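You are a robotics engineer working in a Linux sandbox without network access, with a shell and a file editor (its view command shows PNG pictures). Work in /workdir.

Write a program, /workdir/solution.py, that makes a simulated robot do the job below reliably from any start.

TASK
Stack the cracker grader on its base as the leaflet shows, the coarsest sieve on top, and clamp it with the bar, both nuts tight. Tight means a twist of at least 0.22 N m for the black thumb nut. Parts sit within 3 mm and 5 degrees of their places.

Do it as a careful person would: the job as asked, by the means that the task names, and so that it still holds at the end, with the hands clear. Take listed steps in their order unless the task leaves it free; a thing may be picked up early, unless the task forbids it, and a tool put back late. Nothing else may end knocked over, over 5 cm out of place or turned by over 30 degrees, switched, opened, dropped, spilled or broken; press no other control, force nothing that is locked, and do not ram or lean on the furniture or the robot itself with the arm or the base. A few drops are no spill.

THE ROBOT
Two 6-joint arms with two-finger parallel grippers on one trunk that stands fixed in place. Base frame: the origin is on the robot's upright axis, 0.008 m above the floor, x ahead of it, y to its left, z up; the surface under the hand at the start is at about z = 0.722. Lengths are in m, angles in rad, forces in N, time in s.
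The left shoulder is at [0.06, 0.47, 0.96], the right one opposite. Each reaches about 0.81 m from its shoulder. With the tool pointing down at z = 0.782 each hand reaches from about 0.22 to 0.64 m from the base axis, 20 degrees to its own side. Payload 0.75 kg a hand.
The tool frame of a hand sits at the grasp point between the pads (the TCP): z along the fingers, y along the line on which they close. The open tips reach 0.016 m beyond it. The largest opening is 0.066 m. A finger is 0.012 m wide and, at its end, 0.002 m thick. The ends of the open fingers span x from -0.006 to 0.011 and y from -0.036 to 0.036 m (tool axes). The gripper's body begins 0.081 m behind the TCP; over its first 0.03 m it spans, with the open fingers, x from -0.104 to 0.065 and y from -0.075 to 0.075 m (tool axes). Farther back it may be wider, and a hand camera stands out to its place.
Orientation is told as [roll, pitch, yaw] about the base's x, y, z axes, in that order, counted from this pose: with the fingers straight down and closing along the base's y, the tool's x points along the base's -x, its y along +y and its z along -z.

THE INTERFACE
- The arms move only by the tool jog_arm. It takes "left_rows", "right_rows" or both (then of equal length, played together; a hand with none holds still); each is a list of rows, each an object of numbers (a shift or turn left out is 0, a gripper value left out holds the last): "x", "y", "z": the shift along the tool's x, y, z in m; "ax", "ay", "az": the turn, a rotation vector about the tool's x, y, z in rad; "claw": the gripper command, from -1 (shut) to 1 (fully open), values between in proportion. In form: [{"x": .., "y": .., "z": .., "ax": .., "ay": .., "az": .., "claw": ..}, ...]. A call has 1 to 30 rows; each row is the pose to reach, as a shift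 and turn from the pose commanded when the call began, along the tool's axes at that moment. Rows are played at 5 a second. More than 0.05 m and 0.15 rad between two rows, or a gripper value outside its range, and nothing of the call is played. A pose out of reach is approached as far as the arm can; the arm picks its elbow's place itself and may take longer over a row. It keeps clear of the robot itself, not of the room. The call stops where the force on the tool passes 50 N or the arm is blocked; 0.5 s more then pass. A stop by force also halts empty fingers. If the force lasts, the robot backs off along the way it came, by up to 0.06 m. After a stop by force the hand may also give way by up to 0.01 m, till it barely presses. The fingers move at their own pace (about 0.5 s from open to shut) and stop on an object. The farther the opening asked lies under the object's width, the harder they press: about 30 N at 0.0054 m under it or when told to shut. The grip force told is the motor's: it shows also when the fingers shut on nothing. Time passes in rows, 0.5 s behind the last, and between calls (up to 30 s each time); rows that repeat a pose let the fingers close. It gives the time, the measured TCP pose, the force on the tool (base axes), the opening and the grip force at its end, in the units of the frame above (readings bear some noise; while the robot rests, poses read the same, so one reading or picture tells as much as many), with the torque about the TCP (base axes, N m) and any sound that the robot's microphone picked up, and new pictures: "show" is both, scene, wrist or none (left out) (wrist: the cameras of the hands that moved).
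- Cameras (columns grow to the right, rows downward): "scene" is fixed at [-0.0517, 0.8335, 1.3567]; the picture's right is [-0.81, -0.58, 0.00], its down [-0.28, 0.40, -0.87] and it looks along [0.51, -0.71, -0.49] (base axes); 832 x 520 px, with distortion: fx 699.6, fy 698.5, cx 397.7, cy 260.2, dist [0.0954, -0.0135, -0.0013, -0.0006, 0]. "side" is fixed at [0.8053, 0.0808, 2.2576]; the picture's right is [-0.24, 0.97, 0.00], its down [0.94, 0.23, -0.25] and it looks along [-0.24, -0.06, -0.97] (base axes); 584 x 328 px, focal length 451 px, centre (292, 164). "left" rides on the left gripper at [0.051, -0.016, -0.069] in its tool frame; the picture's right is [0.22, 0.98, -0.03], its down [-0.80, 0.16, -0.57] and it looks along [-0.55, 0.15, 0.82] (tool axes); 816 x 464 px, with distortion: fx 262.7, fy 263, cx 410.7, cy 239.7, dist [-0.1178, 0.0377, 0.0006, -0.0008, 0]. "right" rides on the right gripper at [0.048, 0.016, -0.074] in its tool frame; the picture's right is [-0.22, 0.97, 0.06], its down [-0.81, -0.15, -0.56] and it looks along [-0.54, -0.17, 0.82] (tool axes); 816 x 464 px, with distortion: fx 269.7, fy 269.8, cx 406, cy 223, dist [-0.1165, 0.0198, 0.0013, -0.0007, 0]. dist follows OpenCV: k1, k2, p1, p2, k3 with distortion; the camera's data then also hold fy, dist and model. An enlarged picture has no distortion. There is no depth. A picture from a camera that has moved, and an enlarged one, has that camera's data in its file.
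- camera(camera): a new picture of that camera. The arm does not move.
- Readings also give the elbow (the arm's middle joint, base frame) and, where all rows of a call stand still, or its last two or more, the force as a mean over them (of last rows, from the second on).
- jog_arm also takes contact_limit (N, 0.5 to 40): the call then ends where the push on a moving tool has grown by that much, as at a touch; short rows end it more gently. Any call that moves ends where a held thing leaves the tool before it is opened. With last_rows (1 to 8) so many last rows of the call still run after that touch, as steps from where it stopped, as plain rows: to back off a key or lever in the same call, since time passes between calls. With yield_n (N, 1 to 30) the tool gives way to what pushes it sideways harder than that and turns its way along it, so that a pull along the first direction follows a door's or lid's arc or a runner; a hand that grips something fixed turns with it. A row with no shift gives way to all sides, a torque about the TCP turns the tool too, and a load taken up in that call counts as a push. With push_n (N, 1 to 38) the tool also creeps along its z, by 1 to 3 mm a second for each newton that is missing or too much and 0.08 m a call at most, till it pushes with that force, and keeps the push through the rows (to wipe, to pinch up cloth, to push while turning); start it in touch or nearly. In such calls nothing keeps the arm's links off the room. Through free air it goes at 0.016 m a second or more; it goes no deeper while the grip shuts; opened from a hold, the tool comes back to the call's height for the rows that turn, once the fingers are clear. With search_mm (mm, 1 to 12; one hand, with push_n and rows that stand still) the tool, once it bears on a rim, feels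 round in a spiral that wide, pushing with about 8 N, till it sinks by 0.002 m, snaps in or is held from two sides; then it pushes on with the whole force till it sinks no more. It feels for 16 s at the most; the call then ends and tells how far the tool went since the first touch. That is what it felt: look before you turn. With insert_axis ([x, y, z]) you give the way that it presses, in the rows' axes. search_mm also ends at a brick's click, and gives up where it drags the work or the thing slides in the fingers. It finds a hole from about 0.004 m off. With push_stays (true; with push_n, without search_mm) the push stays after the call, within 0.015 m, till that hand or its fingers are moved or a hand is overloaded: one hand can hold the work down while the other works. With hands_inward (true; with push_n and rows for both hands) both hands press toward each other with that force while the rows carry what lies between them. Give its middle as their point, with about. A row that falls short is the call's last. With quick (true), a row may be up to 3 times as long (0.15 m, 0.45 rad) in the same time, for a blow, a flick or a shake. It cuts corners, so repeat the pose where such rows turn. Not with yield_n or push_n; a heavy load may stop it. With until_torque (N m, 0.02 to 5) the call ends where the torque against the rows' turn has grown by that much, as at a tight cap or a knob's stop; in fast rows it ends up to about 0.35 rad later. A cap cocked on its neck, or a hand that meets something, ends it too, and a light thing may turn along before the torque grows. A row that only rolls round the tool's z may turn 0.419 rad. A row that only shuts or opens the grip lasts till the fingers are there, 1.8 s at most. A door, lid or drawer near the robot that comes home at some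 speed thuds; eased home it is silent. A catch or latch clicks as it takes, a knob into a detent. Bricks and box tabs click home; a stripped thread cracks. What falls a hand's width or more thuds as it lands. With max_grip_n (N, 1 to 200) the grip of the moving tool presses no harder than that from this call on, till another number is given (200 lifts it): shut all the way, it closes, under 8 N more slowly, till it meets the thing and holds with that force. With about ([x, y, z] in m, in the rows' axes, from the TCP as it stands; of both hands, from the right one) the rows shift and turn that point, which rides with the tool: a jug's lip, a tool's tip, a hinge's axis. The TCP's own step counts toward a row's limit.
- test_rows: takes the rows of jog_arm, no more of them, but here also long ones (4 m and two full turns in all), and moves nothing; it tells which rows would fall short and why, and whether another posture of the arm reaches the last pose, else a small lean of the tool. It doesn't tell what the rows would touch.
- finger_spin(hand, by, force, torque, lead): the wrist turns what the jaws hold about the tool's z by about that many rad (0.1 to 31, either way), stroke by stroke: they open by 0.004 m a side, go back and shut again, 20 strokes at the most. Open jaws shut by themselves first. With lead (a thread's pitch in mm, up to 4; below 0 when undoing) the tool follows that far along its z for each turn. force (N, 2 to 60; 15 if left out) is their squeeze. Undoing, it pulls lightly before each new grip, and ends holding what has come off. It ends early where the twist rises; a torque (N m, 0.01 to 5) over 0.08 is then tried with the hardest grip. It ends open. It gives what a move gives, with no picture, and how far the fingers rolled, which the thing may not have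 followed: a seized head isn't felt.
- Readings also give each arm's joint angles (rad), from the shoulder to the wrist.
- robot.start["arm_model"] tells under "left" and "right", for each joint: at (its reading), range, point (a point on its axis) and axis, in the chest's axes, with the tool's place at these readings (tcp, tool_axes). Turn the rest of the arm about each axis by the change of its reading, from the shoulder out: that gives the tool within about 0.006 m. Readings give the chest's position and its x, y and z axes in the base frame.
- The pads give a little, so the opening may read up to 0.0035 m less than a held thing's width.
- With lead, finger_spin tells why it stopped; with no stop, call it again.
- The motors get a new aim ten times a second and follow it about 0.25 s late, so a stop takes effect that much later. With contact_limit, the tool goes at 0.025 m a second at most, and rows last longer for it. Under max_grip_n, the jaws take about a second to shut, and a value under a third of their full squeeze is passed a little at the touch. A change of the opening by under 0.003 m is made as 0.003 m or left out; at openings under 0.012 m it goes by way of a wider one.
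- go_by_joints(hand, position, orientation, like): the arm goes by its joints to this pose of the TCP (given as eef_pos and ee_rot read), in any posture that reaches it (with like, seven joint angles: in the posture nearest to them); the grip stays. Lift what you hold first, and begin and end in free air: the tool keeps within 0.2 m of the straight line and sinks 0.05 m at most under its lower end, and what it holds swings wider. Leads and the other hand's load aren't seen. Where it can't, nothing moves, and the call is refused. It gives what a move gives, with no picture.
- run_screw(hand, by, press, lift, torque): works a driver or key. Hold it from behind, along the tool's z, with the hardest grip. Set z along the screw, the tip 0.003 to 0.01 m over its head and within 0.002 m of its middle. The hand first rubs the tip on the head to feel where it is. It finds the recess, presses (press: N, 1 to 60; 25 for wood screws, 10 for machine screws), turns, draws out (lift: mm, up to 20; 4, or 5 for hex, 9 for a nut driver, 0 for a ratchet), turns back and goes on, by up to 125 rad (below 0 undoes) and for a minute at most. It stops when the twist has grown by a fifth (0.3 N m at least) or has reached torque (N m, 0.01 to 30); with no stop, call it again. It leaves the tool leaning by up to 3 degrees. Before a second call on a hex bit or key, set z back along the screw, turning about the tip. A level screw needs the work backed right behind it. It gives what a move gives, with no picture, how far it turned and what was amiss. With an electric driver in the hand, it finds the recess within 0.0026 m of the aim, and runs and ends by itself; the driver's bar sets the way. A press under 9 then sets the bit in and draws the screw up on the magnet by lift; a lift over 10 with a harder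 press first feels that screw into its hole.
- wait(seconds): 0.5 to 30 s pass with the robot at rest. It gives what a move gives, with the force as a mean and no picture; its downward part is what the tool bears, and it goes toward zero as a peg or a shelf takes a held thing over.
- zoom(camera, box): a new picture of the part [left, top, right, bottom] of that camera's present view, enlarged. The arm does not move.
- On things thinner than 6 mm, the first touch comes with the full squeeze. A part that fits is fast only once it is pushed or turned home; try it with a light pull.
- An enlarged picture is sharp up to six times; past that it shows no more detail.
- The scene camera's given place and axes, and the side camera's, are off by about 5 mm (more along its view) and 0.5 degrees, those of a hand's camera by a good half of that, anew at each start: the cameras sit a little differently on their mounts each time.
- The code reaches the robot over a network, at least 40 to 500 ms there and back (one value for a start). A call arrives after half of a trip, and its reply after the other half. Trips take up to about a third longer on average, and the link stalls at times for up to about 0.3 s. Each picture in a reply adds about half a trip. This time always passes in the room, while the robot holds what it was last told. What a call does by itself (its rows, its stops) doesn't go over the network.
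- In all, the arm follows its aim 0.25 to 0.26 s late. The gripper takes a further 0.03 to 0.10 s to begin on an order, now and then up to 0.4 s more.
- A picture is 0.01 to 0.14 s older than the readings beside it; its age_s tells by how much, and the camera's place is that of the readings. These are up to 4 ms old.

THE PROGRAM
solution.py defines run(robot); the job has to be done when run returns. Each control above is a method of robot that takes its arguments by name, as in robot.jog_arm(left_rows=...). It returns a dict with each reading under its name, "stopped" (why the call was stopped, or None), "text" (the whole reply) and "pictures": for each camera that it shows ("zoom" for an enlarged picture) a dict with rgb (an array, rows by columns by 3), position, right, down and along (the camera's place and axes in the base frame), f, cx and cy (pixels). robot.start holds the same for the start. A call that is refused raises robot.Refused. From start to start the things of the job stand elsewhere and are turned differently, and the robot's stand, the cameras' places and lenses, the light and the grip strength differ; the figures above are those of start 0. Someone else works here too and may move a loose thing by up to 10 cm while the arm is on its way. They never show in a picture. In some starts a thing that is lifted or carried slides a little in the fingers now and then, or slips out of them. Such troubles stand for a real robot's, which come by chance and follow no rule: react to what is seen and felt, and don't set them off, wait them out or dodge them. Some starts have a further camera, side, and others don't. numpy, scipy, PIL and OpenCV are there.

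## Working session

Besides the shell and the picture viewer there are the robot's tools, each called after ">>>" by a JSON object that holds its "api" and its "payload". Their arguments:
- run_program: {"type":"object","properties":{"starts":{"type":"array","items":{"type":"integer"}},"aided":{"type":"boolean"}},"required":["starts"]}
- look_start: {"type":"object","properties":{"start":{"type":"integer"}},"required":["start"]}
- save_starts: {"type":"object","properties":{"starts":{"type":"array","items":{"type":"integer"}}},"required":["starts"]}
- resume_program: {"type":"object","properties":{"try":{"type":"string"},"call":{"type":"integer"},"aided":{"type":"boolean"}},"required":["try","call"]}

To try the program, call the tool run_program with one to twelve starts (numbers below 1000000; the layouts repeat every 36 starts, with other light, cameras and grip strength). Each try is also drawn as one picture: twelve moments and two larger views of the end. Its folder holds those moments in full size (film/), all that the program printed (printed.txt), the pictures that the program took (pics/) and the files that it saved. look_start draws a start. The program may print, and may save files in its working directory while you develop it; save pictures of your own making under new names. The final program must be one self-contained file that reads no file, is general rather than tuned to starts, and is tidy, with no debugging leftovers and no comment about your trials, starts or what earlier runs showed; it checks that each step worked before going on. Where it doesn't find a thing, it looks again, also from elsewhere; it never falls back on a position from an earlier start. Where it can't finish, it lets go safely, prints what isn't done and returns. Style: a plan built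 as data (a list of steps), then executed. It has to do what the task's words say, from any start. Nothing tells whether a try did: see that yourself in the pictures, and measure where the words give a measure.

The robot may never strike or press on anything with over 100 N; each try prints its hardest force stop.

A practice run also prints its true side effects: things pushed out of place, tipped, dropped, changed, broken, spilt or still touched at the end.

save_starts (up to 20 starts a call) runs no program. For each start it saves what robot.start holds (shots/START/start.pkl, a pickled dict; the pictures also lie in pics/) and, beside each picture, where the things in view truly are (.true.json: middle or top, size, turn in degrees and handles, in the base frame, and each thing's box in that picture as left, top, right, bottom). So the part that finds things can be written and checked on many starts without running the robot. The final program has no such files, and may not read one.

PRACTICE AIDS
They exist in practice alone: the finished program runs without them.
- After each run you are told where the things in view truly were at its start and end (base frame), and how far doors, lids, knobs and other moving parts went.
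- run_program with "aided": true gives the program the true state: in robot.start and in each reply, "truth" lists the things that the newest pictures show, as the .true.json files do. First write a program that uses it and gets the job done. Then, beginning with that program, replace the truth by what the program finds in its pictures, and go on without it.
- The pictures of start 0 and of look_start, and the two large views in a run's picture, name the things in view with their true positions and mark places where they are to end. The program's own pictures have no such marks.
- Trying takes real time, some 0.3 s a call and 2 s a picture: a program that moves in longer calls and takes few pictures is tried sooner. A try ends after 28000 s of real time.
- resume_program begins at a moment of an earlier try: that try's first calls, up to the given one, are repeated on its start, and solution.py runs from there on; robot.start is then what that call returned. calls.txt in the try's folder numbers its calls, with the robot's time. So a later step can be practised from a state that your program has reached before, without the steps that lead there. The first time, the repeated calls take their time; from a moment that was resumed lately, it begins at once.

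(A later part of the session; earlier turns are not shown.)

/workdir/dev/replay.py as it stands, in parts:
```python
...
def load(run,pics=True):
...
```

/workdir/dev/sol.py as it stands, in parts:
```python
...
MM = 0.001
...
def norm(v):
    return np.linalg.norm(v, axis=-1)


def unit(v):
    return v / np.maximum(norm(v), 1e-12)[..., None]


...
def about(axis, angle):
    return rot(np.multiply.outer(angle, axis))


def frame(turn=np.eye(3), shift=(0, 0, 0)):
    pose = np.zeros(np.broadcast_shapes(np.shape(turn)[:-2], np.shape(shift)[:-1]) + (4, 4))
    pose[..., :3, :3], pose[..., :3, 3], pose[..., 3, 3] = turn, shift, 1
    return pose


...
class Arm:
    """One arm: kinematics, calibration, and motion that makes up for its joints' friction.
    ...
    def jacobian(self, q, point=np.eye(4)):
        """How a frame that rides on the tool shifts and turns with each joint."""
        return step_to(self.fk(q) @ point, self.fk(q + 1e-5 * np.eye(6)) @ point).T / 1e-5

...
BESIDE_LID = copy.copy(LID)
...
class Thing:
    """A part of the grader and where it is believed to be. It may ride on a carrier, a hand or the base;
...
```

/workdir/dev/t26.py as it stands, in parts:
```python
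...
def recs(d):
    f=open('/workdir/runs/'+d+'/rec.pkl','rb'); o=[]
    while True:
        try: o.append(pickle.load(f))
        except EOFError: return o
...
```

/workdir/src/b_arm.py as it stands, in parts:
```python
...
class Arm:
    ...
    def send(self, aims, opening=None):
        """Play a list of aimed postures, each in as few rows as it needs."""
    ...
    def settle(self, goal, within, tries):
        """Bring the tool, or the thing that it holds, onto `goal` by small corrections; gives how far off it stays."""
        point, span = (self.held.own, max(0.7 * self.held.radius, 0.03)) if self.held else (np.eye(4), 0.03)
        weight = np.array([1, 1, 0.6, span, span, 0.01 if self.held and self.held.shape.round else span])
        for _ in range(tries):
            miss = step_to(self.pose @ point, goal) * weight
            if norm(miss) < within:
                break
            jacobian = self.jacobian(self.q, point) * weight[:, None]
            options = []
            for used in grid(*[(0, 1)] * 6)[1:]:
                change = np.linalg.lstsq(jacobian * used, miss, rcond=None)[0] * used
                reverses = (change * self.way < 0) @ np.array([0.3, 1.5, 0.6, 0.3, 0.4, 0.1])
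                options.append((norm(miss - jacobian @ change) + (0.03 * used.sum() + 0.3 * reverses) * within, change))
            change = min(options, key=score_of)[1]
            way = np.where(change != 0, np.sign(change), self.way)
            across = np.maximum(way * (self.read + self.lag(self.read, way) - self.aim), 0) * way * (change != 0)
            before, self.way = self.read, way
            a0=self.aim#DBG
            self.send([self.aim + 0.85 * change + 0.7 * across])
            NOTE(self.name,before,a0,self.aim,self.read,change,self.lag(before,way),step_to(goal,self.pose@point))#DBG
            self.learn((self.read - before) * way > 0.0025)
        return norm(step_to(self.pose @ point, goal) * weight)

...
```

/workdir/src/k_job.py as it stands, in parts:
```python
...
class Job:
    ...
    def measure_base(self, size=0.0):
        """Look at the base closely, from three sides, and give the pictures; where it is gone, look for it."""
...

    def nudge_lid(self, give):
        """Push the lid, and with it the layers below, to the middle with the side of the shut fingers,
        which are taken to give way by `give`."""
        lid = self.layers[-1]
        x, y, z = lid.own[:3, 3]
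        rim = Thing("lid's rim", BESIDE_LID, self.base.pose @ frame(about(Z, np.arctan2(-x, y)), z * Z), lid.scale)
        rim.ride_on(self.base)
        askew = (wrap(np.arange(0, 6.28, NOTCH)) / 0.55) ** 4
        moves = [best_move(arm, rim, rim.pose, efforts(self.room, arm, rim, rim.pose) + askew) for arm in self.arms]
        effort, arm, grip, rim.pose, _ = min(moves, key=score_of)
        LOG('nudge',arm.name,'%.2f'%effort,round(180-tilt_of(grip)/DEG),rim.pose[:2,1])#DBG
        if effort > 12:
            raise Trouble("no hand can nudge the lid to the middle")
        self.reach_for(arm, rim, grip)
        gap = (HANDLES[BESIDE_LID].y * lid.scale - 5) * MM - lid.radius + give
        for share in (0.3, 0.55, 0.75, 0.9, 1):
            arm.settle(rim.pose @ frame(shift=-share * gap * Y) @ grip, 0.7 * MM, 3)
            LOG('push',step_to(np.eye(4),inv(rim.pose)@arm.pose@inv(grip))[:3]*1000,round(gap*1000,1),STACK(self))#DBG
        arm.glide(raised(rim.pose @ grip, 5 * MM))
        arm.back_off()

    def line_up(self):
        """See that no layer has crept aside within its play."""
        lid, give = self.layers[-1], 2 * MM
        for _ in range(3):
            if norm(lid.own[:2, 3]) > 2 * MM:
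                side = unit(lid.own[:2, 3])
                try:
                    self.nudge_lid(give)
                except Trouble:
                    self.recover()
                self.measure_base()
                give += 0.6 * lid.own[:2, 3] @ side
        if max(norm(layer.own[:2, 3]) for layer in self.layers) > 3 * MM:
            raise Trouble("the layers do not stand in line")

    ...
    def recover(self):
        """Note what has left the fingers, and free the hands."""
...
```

```bash
cd /workdir && cat dev/t29.py; python3 dev/t29.py 031_start1340 | awk '$1>440' | head -60; dev/lg 031_start1340 | awk '/STEP 15/,/DONE/' | cut -c1-170
```

```text
from t26 import *
def offs(R,first,last=9999):
    R=[R[0]]+[r for r in R[1:] if not isinstance(r[2],str)]; prev=None
    for i in range(first,min(last,len(R))):
        T={t['name']:t for t in R[i][2].get('truth',[]) if 'centre' in t}
        if 'grader base' in T and 'grader lid' in T:
            b=T['grader base']; o=np.array([(np.array(T[n]['centre'])-b['centre'])[:2]*1000 for n in('crumb pan','fine sieve','medium sieve','coarse sieve','grader lid') if n in T]).mean(0)
            if prev is None or norm(o-prev)>.95: print(i,R[i][0],o,b['centre'],b['yaw'],b['tilt']); prev=o
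if __name__=='__main__': offs(recs('028_start855'),640)
640 zoom [-0.2  0. ] [0.54, 0.005, 0.818] -40.0 0
680 jog_arm [-0.4  1. ] [0.541, 0.005, 0.818] -40.0 0
685 jog_arm [0.6 0.8] [0.54, 0.005, 0.818] -40.0 0
741 jog_arm [0.  1.8] [0.54, 0.001, 0.818] -42.0 0
743 jog_arm [0.  0.8] [0.54, 0.001, 0.818] -42.0 0
808 jog_arm [-0.6  1.6] [0.54, 0.0, 0.818] -43.0 0
STEP 15 see that the layers stand in line 626 1369 cpu 149
 626 1369 nudge left 0.86 8 [-0.99 0.16]
 629 1378 rec base 1 [-0.1 0.3 1.1 -0. 0. 1.9] out 0.34 match 0.82 pale
 633 1381 rec base 1 [0.1 -0.1 0. 0. 0. -1.2] out 0.31 match 0.87 pale
 634 1382 around lid's rim [0. 0.2 -0.1 0.8 -1.9 -0.7]
 636 1384 push [-0.1 -3. -1.2] 9.6 p(-0.5 0.6|-1 1) f(-1.0 0.4|-1 1) m(-1.6 0.1|-2 0) c(-1.9 -0.2|-3 0) l(-2.1 -0.1|-3 0) b(-0.4 -1.0|-1 -1)
 637 1385 push [-0.5 -4.8 -0.2] 9.6 p(-0.5 0.6|-1 1) f(-1.0 0.4|-1 1) m(-1.6 0.1|-2 0) c(-1.9 -0.2|-3 0) l(-2.1 -0.1|-3 0) b(-0.4 -1.0|-1 -1)
 638 1386 push [0.2 -7.5 -0.5] 9.6 p(-0.5 0.6|-1 1) f(-1.0 0.4|-1 1) m(-1.6 0.1|-2 0) c(-1.9 -0.2|-3 0) l(-2.1 -0.1|-3 0) b(-0.4 -1.0|-1 -1)
 639 1386 push [-0.2 -8.4 0.3] 9.6 p(-0.5 0.6|-1 1) f(-1.0 0.4|-1 1) m(-1.6 0.1|-2 0) c(-1.9 -0.2|-3 0) l(-2.1 -0.1|-3 0) b(-0.4 -1.0|-1 -1)
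 640 1387 push [0.3 -9.1 0.5] 9.6 p(-0.5 0.6|-1 1) f(-1.0 0.4|-1 1) m(-1.6 0.1|-2 0) c(-1.9 -0.2|-3 0) l(-2.1 -0.1|-3 0) b(-0.4 -1.0|-1 -1)
 649 1408 rec base 3 [-0.28 0.21 -0.9 0.15 0.74 -0.75] out 0.35 match 0.94 pale
 649 1408 base [446.9 9.8 730.8] [-0.05 -0.01] 100.4 0.9299 T(448 11 827 y-79 t0 s0.932) p(-0.4 0.5|-1 1) f(-1.0 0.3|-1 1) m(-1.6 0.0|-2 0) c(-2.1 -0.0|-3 0) l(-1.9 -0.1|
DONE 649 1408
```

```bash
cd /workdir/dev && cat > t30.py <<'E'
from t26 import *
import sys
def offs(R,first,last=9999,win=12):
    R=[R[0]]+[r for r in R[1:] if not isinstance(r[2],str)]; rows=[]
    for i in range(first,min(last,len(R))):
        T={t['name']:t for t in R[i][2].get('truth',[]) if 'centre' in t}
        if all(n in T for n in ('grader base','grader lid','coarse sieve','clamp bar','crumb pan')):
            b=T['grader base']; rows.append(np.r_[i,np.concatenate([(np.array(T[n]['centre'])-b['centre'])[:2]*1000 for n in('crumb pan','coarse sieve','grader lid','clamp bar')]),np.array(b['centre'][:2])*1000,b['yaw'],T['grader lid']['yaw'],T['clamp bar']['yaw']])
    rows=np.array(rows)
    for k in range(0,len(rows),win): print(' '.join('%6.1f'%v for v in rows[k:k+win].mean(0)))
offs(recs(sys.argv[1]),int(sys.argv[2]))
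E
python3 t30.py 031_start1340 440; python3 t30.py 031_start1199 500; python3 -c "
from t26 import *
R=recs('031_start1340'); print([t for t in R[600][2]['truth'] if 'mailer' not in t['name']][:3])"
```

```text
 445.5    0.0    0.0    0.0    0.0    1.0   -1.0    0.0   -1.0  446.0   16.0  -79.0 -163.0  101.0
 457.5    0.0    0.0    0.0    0.0    1.0   -1.0    0.0   -1.0  446.0   16.0  -79.0 -163.0  101.0
 469.5    0.0    0.0    0.0    0.0    1.0   -1.0    0.0   -1.0  446.0   16.0  -79.0 -163.0  101.0
 481.5    0.0    0.0    0.0    0.0    1.0   -1.0    0.0   -1.0  446.0   16.0  -79.0 -163.0  101.0
 493.5   -0.8    0.8   -1.7    0.0   -1.5   -0.2   -0.8   -1.0  446.8   13.5  -79.0 -163.0  101.0
 505.5   -1.0    1.0   -2.0    0.0   -2.0    0.0   -1.0   -1.0  447.0   13.0  -79.0 -163.0  101.0
 517.5   -1.0    1.0   -2.0    0.0   -2.0    0.0   -1.0   -1.0  447.0   13.0  -79.0 -163.0  101.0
 529.5   -0.2    0.8   -2.0    0.0   -2.0   -0.2   -0.2   -1.0  447.0   13.0  -79.0 -163.0  101.0
 541.5    0.0    0.0   -2.0    0.0   -2.0   -1.0    0.0   -1.0  447.0   13.0  -79.0 -163.0  101.0
 553.5   -0.2    0.5   -2.0    0.0   -2.0   -0.5    0.0   -1.0  447.0   12.5  -79.2 -163.0  101.0
 565.5   -0.2    0.8   -2.0    0.0   -2.0    0.0   -0.2   -1.0  447.0   12.0  -79.5 -163.2  101.0
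 577.5    0.0    0.7   -2.0    0.3   -2.0    0.3   -0.1   -1.0  446.7   11.3  -80.0 -163.3  100.7
 589.5    0.0    0.8   -2.0    0.0   -2.0    0.0    0.0   -1.0  446.2   11.0  -80.0 -164.0  100.2
 601.5    0.0    0.9   -2.0    0.6   -2.0    0.6    0.0   -0.7  447.0   10.4  -80.0 -163.7  100.8
 613.5   -0.9    1.0   -2.8    0.0   -2.9    0.0   -0.9   -1.0  448.0   11.0  -79.0 -163.0  101.0
 625.5   -1.0    1.0   -3.0    0.0   -3.0    0.0   -1.0   -1.0  448.0   11.0  -79.0 -163.0  101.0
 637.5   -1.0    1.0   -3.0    0.0   -3.0    0.0   -1.0   -1.0  448.0   11.0  -79.0 -163.0  101.0
 648.0   -1.0    1.0   -3.0    0.0   -3.0    0.0   -1.0   -1.0  448.0   11.0  -79.0 -163.0  101.0
 505.5    0.0    0.0    0.0   -1.0    1.0   -1.0    0.8   -1.0  517.0    5.0   74.0   37.0 -106.0
 517.5    0.0    0.0    0.0   -1.0    1.0   -1.0    0.0   -1.0  517.0    5.0   74.0   37.0 -106.0
 529.5    0.0    0.0    0.0   -1.0    1.0   -1.0    0.0   -1.0  517.0    5.0   74.0   37.0 -106.0
 541.5    0.0    0.0    0.0   -1.0    1.0   -1.0    0.0   -1.0  517.0    5.0   74.0   37.0 -106.0
 553.5    0.0    0.0    0.0   -1.0    1.1   -1.0    0.1   -1.0  517.0    5.0   74.0   37.0 -106.0
 565.5    0.0   -0.7    0.7   -1.7    2.0   -1.0    0.3   -1.0  517.0    5.0   74.0   37.0 -106.0
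 577.5    0.0   -1.0    1.0   -2.0    2.0   -1.0    0.0   -1.0  517.0    5.0   74.0   37.0 -106.0
 589.5    0.0   -1.0    1.0   -2.0    2.0   -1.0    0.0   -1.0  517.0    5.0   74.0   37.0 -106.0
 601.5    0.0   -1.0    1.0   -2.0    2.0   -1.0    0.0   -1.0  517.0    5.0   74.0   37.0 -106.0
 613.5    0.0   -1.0    1.0   -2.0    2.0   -1.0    0.0   -1.0  517.0    5.0   74.0   37.0 -106.0
 625.5    0.0   -1.0    1.0   -2.0    2.0   -1.0    0.0   -1.0  517.0    5.0   74.0   37.0 -106.0
 637.5    0.0   -1.0    1.0   -2.0    2.0   -1.0    0.0   -1.0  517.0    5.0   74.0   37.0 -106.0
 649.5    0.0   -1.0    1.0   -2.0    2.0   -1.0    0.0   -1.0  517.0    5.0   74.0   37.0 -106.0
 661.5    0.0   -1.0    1.0   -2.0    2.0   -1.0    0.0   -1.0  517.0    5.0   74.0   37.0 -106.0
 668.0    0.0   -1.0    1.0   -2.0    2.0   -1.0    0.0   -1.0  517.0    5.0   74.0   37.0 -106.0
[{'name': 'grader base', 'centre': [0.447, 0.01, 0.827], 'size': [0.186, 0.14, 0.192], 'yaw': -80.0, 'tilt': 0, 'foot_top_z': [0.731, 0.923]}, {'name': 'crumb pan', 'centre': [0.447, 0.011, 0.79], 'size': [0.117, 0.117, 0.033], 'yaw': -16.0, 'tilt': 0, 'foot_top_z': [0.773, 0.806]}, {'name': 'fine sieve', 'centre': [0.446, 0.011, 0.816], 'size': [0.117, 0.117, 0.033], 'yaw': -126.0, 'tilt': 0, 'foot_top_z': [0.799, 0.832]}]
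```

```bash
cd /workdir/dev && ./lg 031_start1340 | awk '$1>=467 && $1<=505' | cut -c1-170;  ./lg 031_start1199 | awk '$1>=548 && $1<=572' | cut -c1-170; sed -i 's/offs(recs(sys.argv\[1\]),int(sys.argv\[2\]))/offs(recs(sys.argv[1]),*map(int,sys.argv[2:]))/' t30.py; python3 t30.py 031_start1340 484 496 1;  python3 t30.py 031_start1199 555 570 1
```

```text
 467 922 gauge nut 0.93 base [0.14 -0.12 -0.54 0.01] miss [-0. -0.2 0.2 1.5 -1.3] TM(-0 0 0.3 t0)
 467 922 tightened 0.46 gap 0.24 left -0.8 T(431 93 920 y107 t0) T(446 16 827 y-79 t0 s0.932)
 467 922 take nut right effort 0.43 lean 15
 470 930 rec nut 1 [2.6 1.1 0.6 0. 0. 0. ] out 0.43 match 0.98 black
 473 933 rec nut 1 [-0.11 -0.03 0.18 0. 0. 0. ] out 0.44 match 0.97 pale
 473 933 around nut [-0.6 -0.1 -0.4 2.9 1.5 -0.9]
 474 935 shut 26.2
 476 936 rec nut 1 [-0.6 -0.3 -0.4 -0.2 2. 0. ] out 0.53 match 0.98 pale
 478 943 rec nut 1 [-0.5 0.1 0.3 -1.1 0.5 0. ] out 0.38 match 0.98 black
 487 974 gauge nut 0.94 base [0.31 0.09 0.07 -0.57] miss [0.1 -0.4 9. -2.8 -0.7] TM(0 -1 8.6 t0)
 487 974 near 7 [0.1 -0.4 7.4]
 488 976 near 5 [-0.1 -0.5 4.6]
 491 978 near 3.5 [-0.3 -1.2 2.9]
 496 982 near 2 [0.28 -0.95 -0.04]
 497 984 down [-0.6 0.3 1.7]
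 498 984 down [-0.5 0.3 1.5]
 499 985 down [-0.5 0.3 1.5]
 501 985 gauge nut 0.91 base [0.2 -2.8 0. -0.3] miss [-0.9 2.3 1.8 -0.5 12.7] TM(-2 2 1.6 t1)
 549 1046 gauge nut 0.97 base [-0.5 -0.1 -0. 4.4] miss [-1.9 -0.2 6.2 -5.4 5.9] TM(-3 -0 7.0 t0)
 551 1049 near 7 [-0.9 -0.8 3.4]
 553 1051 near 5 [0.5 0.6 7.6]
 556 1054 near 3.5 [-0.1 -0.5 3.3]
 557 1054 near 2 [0.3 0.1 2.3]
 558 1055 down [0.5 -0.1 3.3]
 559 1056 down [0.3 1.1 0.2]
 561 1056 gauge nut 0.98 base [0.31 0.38 0.19 -0.66] miss [-0.1 0.5 0.8 82.4 -51.5] TM(-1 -0 1.0 t6)
 563 1067 wrench right sweep 100 lean 23 left 45.5
 564 1072 swing 1.75 left 43.8 open 29.1 T 0.03 [0.9 -1.3 -0.8] Fz -3.9 T(493 -77 943 y-40 t0) T(517 5 834 y74 t0 s1.011)
 565 1077 swing 0.00 left 43.8 open 40.0 T -0.13 [0.5 -0.3 -3.5] Fz -5.2 T(493 -77 943 y-40 t0) T(517 5 834 y74 t0 s1.011)
 566 1082 swing 1.40 left 42.4 open 29.7 T 0.03 [0.8 -1.1 -3.3] Fz -0.9 T(493 -77 942 y-119 t0) T(517 5 834 y74 t0 s1.011)
 567 1086 swing 0.00 left 42.4 open 39.5 T -0.11 [0.5 -0.2 -1.4] Fz -6.0 T(493 -77 942 y-120 t0) T(517 5 834 y74 t0 s1.011)
 484.0    0.0    0.0    0.0    0.0    1.0   -1.0    0.0   -1.0  446.0   16.0  -79.0 -163.0  101.0
 485.0    0.0    0.0    0.0    0.0    1.0   -1.0    0.0   -1.0  446.0   16.0  -79.0 -163.0  101.0
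 486.0    0.0    0.0    0.0    0.0    1.0   -1.0    0.0   -1.0  446.0   16.0  -79.0 -163.0  101.0
 487.0    0.0    0.0    0.0    0.0    1.0   -1.0    0.0   -1.0  446.0   16.0  -79.0 -163.0  101.0
 488.0    0.0    0.0    0.0    0.0    1.0   -1.0    0.0   -1.0  446.0   16.0  -79.0 -163.0  101.0
 489.0    0.0    0.0    0.0    0.0    1.0   -1.0    0.0   -1.0  446.0   16.0  -79.0 -163.0  101.0
 490.0   -1.0    1.0   -2.0    0.0   -2.0    0.0   -1.0   -1.0  447.0   13.0  -79.0 -163.0  101.0
 491.0   -1.0    1.0   -2.0    0.0   -2.0    0.0   -1.0   -1.0  447.0   13.0  -79.0 -163.0  101.0
 492.0   -1.0    1.0   -2.0    0.0   -2.0    0.0   -1.0   -1.0  447.0   13.0  -79.0 -163.0  101.0
 493.0   -1.0    1.0   -2.0    0.0   -2.0    0.0   -1.0   -1.0  447.0   13.0  -79.0 -163.0  101.0
 494.0   -1.0    1.0   -2.0    0.0   -2.0    0.0   -1.0   -1.0  447.0   13.0  -79.0 -163.0  101.0
 495.0   -1.0    1.0   -2.0    0.0   -2.0    0.0   -1.0   -1.0  447.0   13.0  -79.0 -163.0  101.0
 555.0    0.0    0.0    0.0   -1.0    1.0   -1.0    0.0   -1.0  517.0    5.0   74.0   37.0 -106.0
 556.0    0.0    0.0    0.0   -1.0    1.0   -1.0    0.0   -1.0  517.0    5.0   74.0   37.0 -106.0
 557.0    0.0    0.0    0.0   -1.0    1.0   -1.0    0.0   -1.0  517.0    5.0   74.0   37.0 -106.0
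 558.0    0.0    0.0    0.0   -1.0    1.0   -1.0    0.0   -1.0  517.0    5.0   74.0   37.0 -106.0
 559.0    0.0    0.0    0.0   -1.0    2.0   -1.0    1.0   -1.0  517.0    5.0   74.0   37.0 -106.0
 560.0    0.0    0.0    0.0   -1.0    2.0   -1.0    1.0   -1.0  517.0    5.0   74.0   37.0 -106.0
 561.0    0.0    0.0    0.0   -1.0    2.0   -1.0    1.0   -1.0  517.0    5.0   74.0   37.0 -106.0
 562.0    0.0    0.0    0.0   -1.0    2.0   -1.0    1.0   -1.0  517.0    5.0   74.0   37.0 -106.0
 563.0    0.0    0.0    0.0   -1.0    2.0   -1.0    1.0   -1.0  517.0    5.0   74.0   37.0 -106.0
 564.0    0.0   -1.0    1.0   -2.0    2.0   -1.0    0.0   -1.0  517.0    5.0   74.0   37.0 -106.0
 565.0    0.0   -1.0    1.0   -2.0    2.0   -1.0    0.0   -1.0  517.0    5.0   74.0   37.0 -106.0
 566.0    0.0   -1.0    1.0   -2.0    2.0   -1.0    0.0   -1.0  517.0    5.0   74.0   37.0 -106.0
 567.0    0.0   -1.0    1.0   -2.0    2.0   -1.0    0.0   -1.0  517.0    5.0   74.0   37.0 -106.0
 568.0    0.0   -1.0    1.0   -2.0    2.0   -1.0    0.0   -1.0  517.0    5.0   74.0   37.0 -106.0
 569.0    0.0   -1.0    1.0   -2.0    2.0   -1.0    0.0   -1.0  517.0    5.0   74.0   37.0 -106.0
```

```bash
cd /workdir/dev && cat > t31.py <<'E'
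import pickle,sys,numpy as np
np.set_printoptions(precision=1,suppress=True,linewidth=200)
def notes(run):
    f=open(f'/workdir/runs/{run}/notes.pkl','rb'); o=[]
    while True:
        try:o.append(pickle.load(f))
        except EOFError: return o
if __name__=='__main__':
  for n,name,before,a0,aim,read,change,lag,miss in notes(sys.argv[1]):
    if int(sys.argv[2])<=n<=int(sys.argv[3]): print(n,'want',change*1e3,'daim',(aim-a0)*1e3,'got',(read-before)*1e3,'a-r',(aim-read)*1e3,'miss',miss[:3]*1e3)
  print(read)
E
python3 t31.py 031_start1340 487 499 | sed -E 's/ +/ /g; s/\[ /[/g'; cat t26.py | head -30
```

```text
488 want [0. -0. 8.6 2.2 -10.6 0. ] daim [0. 0. 11.1 1.9 -9.6 0. ] got [0.2 -0.1 9.5 0.1 -9.5 -0.1] a-r [-4.8 -4.7 -3.7 8. 2.3 -1.4] miss [-0.1 -0.5 -0.4]
489 want [0. 2.3 0. 1.6 -2.5 0. ] daim [0. 1.9 0. 1.4 -2.3 0. ] got [-1. 2.9 3.2 5.1 -2.4 -1.5] a-r [-3.7 -5.7 -6.9 4.2 2.5 0.1] miss [-0.6 -0.4 -1.4]
490 want [-0.2 0. -3.5 0. 0. 0. ] daim [-0.5 0. -11.5 0. 0. 0. ] got [-2.5 6.5 -10.1 1.2 8.8 -2.2] a-r [-1.7 -12.1 -8.4 3. -6.3 2.3] miss [0.4 -1. -2. ]
491 want [0. 0. -6. 4.8 4.9 -16.1] daim [0. 0. -7.7 4.5 14.1 -15.7] got [0.5 -1.3 -2.7 -0.1 6.4 -3.7] a-r [-2.2 -10.8 -13.4 7.6 1.4 -9.6] miss [-0.3 -1.2 -0.6]
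492 want [0. 4.8 -5.1 3.5 -0. -12.5] daim [0. 4.5 -4.4 2.9 0. -10.7] got [-0.7 1.8 -5.4 13.7 3.3 -19.9] a-r [-1.5 -8.1 -12.3 -3.2 -1.9 -0.4] miss [-1.5 0.9 2. ]
493 want [0. 4.7 -2.8 -8.3 0. 0. ] daim [0. 4. -2.5 -7.1 0. 0. ] got [0.2 0.5 -0.1 -8.7 -5.1 0.8] a-r [-1.7 -4.6 -14.8 -1.5 3.2 -1.2] miss [0.5 0.4 1.7]
494 want [0. 2.8 0. 0. 2.2 0. ] daim [0. 2.4 0. 0. 1.9 0. ] got [0. 1.3 -0.2 -0.5 -0.3 0. ] a-r [-1.7 -3.6 -14.6 -1.1 5.3 -1.3] miss [0.6 0.4 1. ]
495 want [0. 1.5 0. 0. 2.7 0. ] daim [0. 1.3 0. 0. 2.3 0. ] got [0.3 5.7 -1.6 -4.9 5.8 2.4] a-r [-2.1 -7.9 -13. 3.8 1.7 -3.7] miss [0.3 -1. -2. ]
496 want [0. 0. -6.2 4. 4.6 0. ] daim [0. 0. -5.3 3.4 3.9 0. ] got [0. 0. 0. 0. 0. 0.] a-r [-2.1 -7.9 -18.3 7.2 5.7 -3.7] miss [0.3 -1. -2. ]
497 want [0. 5.2 -2.8 4.2 0. 0. ] daim [0. 4.4 -2.4 3.5 0. 0. ] got [-0.2 1.2 -2.2 7.7 1.7 -1.5] a-r [-1.9 -4.7 -18.4 3. 4. -2.2] miss [-0.6 0.3 2.2]
498 want [-1.1 4.6 -2. 0. 0. 0. ] daim [-2.5 3.9 -1.7 0. 0. 0. ] got [-0.1 0.8 -0.8 0.2 0.1 -1.1] a-r [-4.3 -1.7 -19.3 2.8 3.8 -1.1] miss [-0.5 0.3 1.8]
499 want [-1.1 4.2 -1.3 0. 0. 0. ] daim [-0.9 3.5 -1.1 0. 0. 0. ] got [0. 0. 0. 0. 0. 0.] a-r [-5.2 1.8 -20.4 2.8 3.8 -1.1] miss [-0.5 0.3 2. ]
[-0.9 0.9 0.9 -0.1 1.3 -2.3]
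from off import *
def recs(d):
    f=open('/workdir/runs/'+d+'/rec.pkl','rb'); o=[]
    while True:
        try: o.append(pickle.load(f))
        except EOFError: return o
def chain(*runs):
    R=None
    for d,n in runs:
        r=recs(d); R=r if R is None else R+r[1:]
        if n:
            k=[i for i,x in enumerate(R) if i and not isinstance(x[2],str)][n-1]; R=R[:k+1]
    return R
def track(R,want,text=False):
    class Rb: start=R[0]
    A={h:Arm(Rb,h) for h in('left','right')}; C={}; i=0
    for n,k,r in R[1:]:
        if isinstance(r,str):
            if i in want: print('REF',r,[round(v,3) for v in [v for v in k.values() if isinstance(v,list)][0][0].values()])
            continue
        i+=1
        if n=='go_by_joints': C[k['hand']]=frame(Rotation.from_euler('xyz',k['orientation']).as_matrix()@FINGERS_DOWN,k['position'])
        if n=='jog_arm':
            h='left' if 'left_rows' in k else 'right'; w=k[h+'_rows'][-1]
            C[h]=C[h]@frame(rot([w['ax'],w['ay'],w['az']]),[w['x'],w['y'],w['z']])
            if i in want:
                a=A[h]; a.take(r)
                print(i,h[0],len(k[h+'_rows']),r['time'],'q',a.read,'aim-read',np.round((a.ik(C[h])-a.read)*1000),'d',np.round(step_to(a.fk(a.read),C[h])[:3]*1000,1),[l for l in r['text'].split('\n') if not l.startswith(('left','right','chest','time'))] or '')
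if __name__=='__main__':
    track(chain(('025_start256',300),('026_start256',0)),[*range(562,590),*range(625,648)])
```

```bash
cd /workdir/dev && cat > t32.py <<'E'
from t26 import *
from t31 import notes
import glob,sys,os
for b in sys.argv[1:]:
    E=[];N=0
    for d in sorted(glob.glob(f'/workdir/runs/{b}_*')):
        d=os.path.basename(d); f=open('/workdir/runs/'+d+'/rec.pkl','rb')
        class Rb: start=pickle.load(f)
        A={h:Arm(Rb,h) for h in('left','right')}; N+=1
        for n,name,before,a0,aim,read,change,lag,miss in notes(d):
            J=A[name].jacobian(before)[:3]
            E.append((norm(J@change),norm(J@(read-before-change)),norm(J@((read-before)*(change==0))),norm(J@(read-before)),(J@(read-before-change))[2]))
    E=np.array(E)*1000
    print(b,'per run',len(E)/N,'want',E[:,0].mean().round(2),'err pct',np.percentile(E[:,1],[50,75,90,97,99]).round(2),'uncommanded',np.percentile(E[:,2],[50,75,90,97,99]).round(2),'stall',(E[:,3]<0.2*E[:,0]).mean().round(3),'dz',np.percentile(E[:,4],[1,3,10,50,90,97,99]).round(2))
E
python3 t32.py 028 031
```

```text
028 per run 143.75 want 2.36 err pct [1.4 1.9 2.8 4.2 7.2] uncommanded [0.6 1.  1.7 2.7 3.8] stall 0.08 dz [-5.2 -3.2 -1.6  0.1  1.8  2.7  4.3]
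031 per run 180.25 want 2.34 err pct [1.3 2.  3.  5.  7.5] uncommanded [0.6 1.1 1.8 3.1 4.2] stall 0.097 dz [-4.9 -3.3 -1.8  0.1  2.   3.2  5.6]
```

```bash
cd /workdir && python3 - <<'E'
p='src/k_job.py'; s=open(p).read()
s=s.replace('''    def nudge_lid(self, give):
        """Push the lid, and with it the layers below, to the middle with the side of the shut fingers,
        which are taken to give way by `give`."""
        lid = self.layers[-1]
        x, y, z = lid.own[:3, 3]
        rim = Thing("lid's rim", BESIDE_LID, self.base.pose @ frame(about(Z, np.arctan2(-x, y)), z * Z), lid.scale)
''','''    def nudge_lid(self, side, give):
        """Push the lid, and with it the layers below, from one side to the middle with the shut fingers,
        which are taken to give way by `give`."""
        lid = self.layers[-1]
        pose = self.base.pose @ frame(about(Z, np.arctan2(-side[0], side[1])), lid.own[2, 3] * Z)
        rim = Thing("lid's rim", BESIDE_LID, pose, lid.scale)
''')
s=s.replace('''        lid, give = self.layers[-1], 2 * MM
        for _ in range(3):
            if norm(lid.own[:2, 3]) > 2 * MM:
                side = unit(lid.own[:2, 3])
                try:
                    self.nudge_lid(give)
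                except Trouble:
                    self.recover()
                self.measure_base()
                give += 0.6 * lid.own[:2, 3] @ side
''','''        give = 3.5 * MM
        for _ in range(3):
            worst = max(self.layers, key=lambda layer: norm(layer.own[:2, 3]))
            if norm(worst.own[:2, 3]) < 2 * MM:
                return
            side = unit(worst.own[:2, 3])
            try:
                self.nudge_lid(side, give)
            except Trouble:
                self.recover()
            self.measure_base()
            give += 0.5 * worst.own[:2, 3] @ side
''')
open(p,'w').write(s)
p='src/b_arm.py'; s=open(p).read()
s=s.replace("self.send([self.aim + 0.85 * change + 0.7 * across])","self.send(self.aim + np.outer([0.25, 0.55, 0.85, 1], 0.85 * change + 0.7 * across))")
open(p,'w').write(s)
E
dev/mk 031_start1340 15
```

```text
resume 031_start1340 call 626
```

>>> {"api": "resume_program", "payload": {"try": "031_start1340", "call": 626, "aided": true}}

```text
start 1340: the program ran to its end; ended at 1433 s after 32 calls; force stops 0; side effects: none; picture: runs/032_start1340/film.png
truly, at the start (base frame, m): grader base middle [0.447, 0.014, 0.827], turned -79.0 degrees; crumb pan middle [0.492, 0.267, 0.755], turned 56.0 degrees; fine sieve middle [0.365, 0.38, 0.755], turned 127.0 degrees; medium sieve middle [0.609, -0.371, 0.755], turned 106.0 degrees; coarse sieve middle [0.501, 0.433, 0.755], turned -117.0 degrees; grader lid middle [0.556, -0.21, 0.751], turned -93.0 degrees; clamp bar middle [0.37, -0.247, 0.744], turned -77.0 degrees; black thumb nut middle [0.323, -0.302, 0.737], turned -86.0 degrees; black thumb nut middle [0.451, -0.32, 0.745], turned -107.0 degrees; grader parts board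 middle [0.443, 0.329, 0.735], turned -83.0 degrees; grader parts board middle [0.478, -0.249, 0.735], turned -84.0 degrees
truly, at the end (base frame, m): grader base middle [0.448, 0.011, 0.827], turned -79.0 degrees; crumb pan middle [0.447, 0.012, 0.79], turned -15.0 degrees; fine sieve middle [0.447, 0.012, 0.816], turned -125.0 degrees; medium sieve middle [0.446, 0.011, 0.842], turned 165.0 degrees; coarse sieve middle [0.447, 0.011, 0.868], turned -62.0 degrees; grader lid middle [0.448, 0.011, 0.89], turned -163.0 degrees; clamp bar middle [0.447, 0.01, 0.908], turned 101.0 degrees; black thumb nut middle [0.433, 0.088, 0.92], turned 108.0 degrees; black thumb nut middle [0.462, -0.066, 0.92], turned 77.0 degrees; brown mailer left front ear middle [0.433, -0.511, 0.732], turned to -0.0 degrees (shut 90.0, open 0.0); brown mailer front wall middle [0.4, -0.629, 0.732], turned to 0.0 degrees (shut 90.0, open 0.0); brown mailer left outer wall middle [0.518, -0.531, 0.732], turned to 0.0 degrees (shut 90.0, open 0.0); grader parts board middle [0.443, 0.329, 0.735], turned -83.0 degrees; brown mailer left wall top middle [0.526, -0.503, 0.732], turned to 0.0 degrees (shut 90.0, open 0.0); brown mailer left inner wall middle [0.533, -0.474, 0.732], turned to 0.0 degrees (shut 90.0, open 0.0); brown mailer middle [0.485, -0.652, 0.732], turned -105.0 degrees
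truly, parts that move: brown mailer left front ear turns from 90 (shut) to 0 (open) degrees: -0 at the start, -0 to -0 on the way, -0 at the end; brown mailer front wall turns from 90 (shut) to 0 (open) degrees: 0 at the start, 0 to 0 on the way, 0 at the end; brown mailer left outer wall turns from 90 (shut) to 0 (open) degrees: 0 at the start, 0 to 0 on the way, 0 at the end; brown mailer left wall top turns from 90 (shut) to 0 (open) degrees: 0 at the start, 0 to 0 on the way, 0 at the end; brown mailer left inner wall turns from 90 (shut) to 0 (open) degrees: 0 at the start, 0 to 0 on the way, 0 at the end; brown mailer right front ear turns from 90 (shut) to 0 (open) degrees: -0 at the start, -0 to -0 on the way, -0 at the end; brown mailer left back ear turns from 90 (shut) to 0 (open) degrees: 0 at the start, 0 to 0 on the way, 0 at the end; brown mailer left lid wing turns from 90 (shut) to 0 (open) degrees: 0 at the start, 0 to 0 on the way, 0 at the end
```

```bash
cd /workdir && dev/lg 032 | cut -c1-200 | tail -40
```

```text
STEP 15 see that the layers stand in line 626 1369 cpu 2
 626 1369 nudge left 0.86 8 [-0.98 0.18]
 629 1376 rec base 1 [-0.1 0.5 1.1 -0. -0. 2.5] out 0.34 match 0.81 pale
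 633 1381 rec base 1 [-0.27 -0.27 0.15 0. -0. -0.66] out 0.32 match 0.86 pale
 635 1384 around lid's rim [0.1 0.1 0.6 1.5 2.9 -2.7]
 638 1388 push [0.7 -2.7 -1.7] 11.1 p(-0.5 0.6|-1 1) f(-1.0 0.4|-1 1) m(-1.6 0.1|-2 0) c(-1.9 -0.2|-3 0) l(-2.2 -0.2|-3 0) b(-0.5 -1.0|-1 -1)
 641 1392 push [-0.3 -6.7 0.1] 11.1 p(-0.5 0.6|-1 1) f(-1.0 0.4|-1 1) m(-1.6 0.1|-2 0) c(-1.9 -0.2|-3 0) l(-2.2 -0.2|-3 0) b(-0.5 -1.0|-1 -1)
 644 1396 push [-0.1 -7.9 0.1] 11.1 p(-0.5 0.6|-1 1) f(-1.0 0.4|-1 1) m(-1.6 0.1|-2 0) c(-1.9 -0.2|-3 0) l(-2.2 -0.2|-3 0) b(-0.5 -1.0|-1 -1)
 645 1398 push [-0.4 -10.1 -0.1] 11.1 p(-0.5 0.6|-1 1) f(-1.0 0.4|-1 1) m(-1.6 0.1|-2 0) c(-1.9 -0.2|-2 0) l(-2.2 -0.2|-2 0) b(-0.5 -1.0|-1 -1)
 646 1399 push [0.2 -10.9 -0.3] 11.1 p(-0.5 0.6|-1 1) f(-1.0 0.4|-1 1) m(-1.6 0.1|-2 0) c(-1.9 -0.2|-1 0) l(-2.2 -0.2|-1 0) b(-0.5 -1.0|-1 -1)
 655 1420 rec base 3 [0.1 0.4 -1. 0.3 1.7 -2.4] out 0.32 match 0.94 pale
 655 1420 base [447. 10. 730.9] [0. -0.02] 100.4 0.9299 T(448 11 827 y-79 t0 s0.932) p(-0.4 0.4|-1 1) f(-0.8 0.2|-1 1) m(-1.3 -0.1|-2 0) c(-0.7 -0.1|-1 0) l(0.1 -0.4|0 0) b(-0.6 -1.0|-1 -1)
DONE 655 1420
real time 55.768954038619995 cpu 6.15039141
658 1432.8 s jog_arm
```

```bash
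cd /workdir && dev/mk && grep -n "^RESUME" solution.py; df -h /workdir | tail -1; du -sh runs
```

```text
2026:RESUME=None
/dev/vda        252G  6.4G   75G   8% /
4.0G	runs
```

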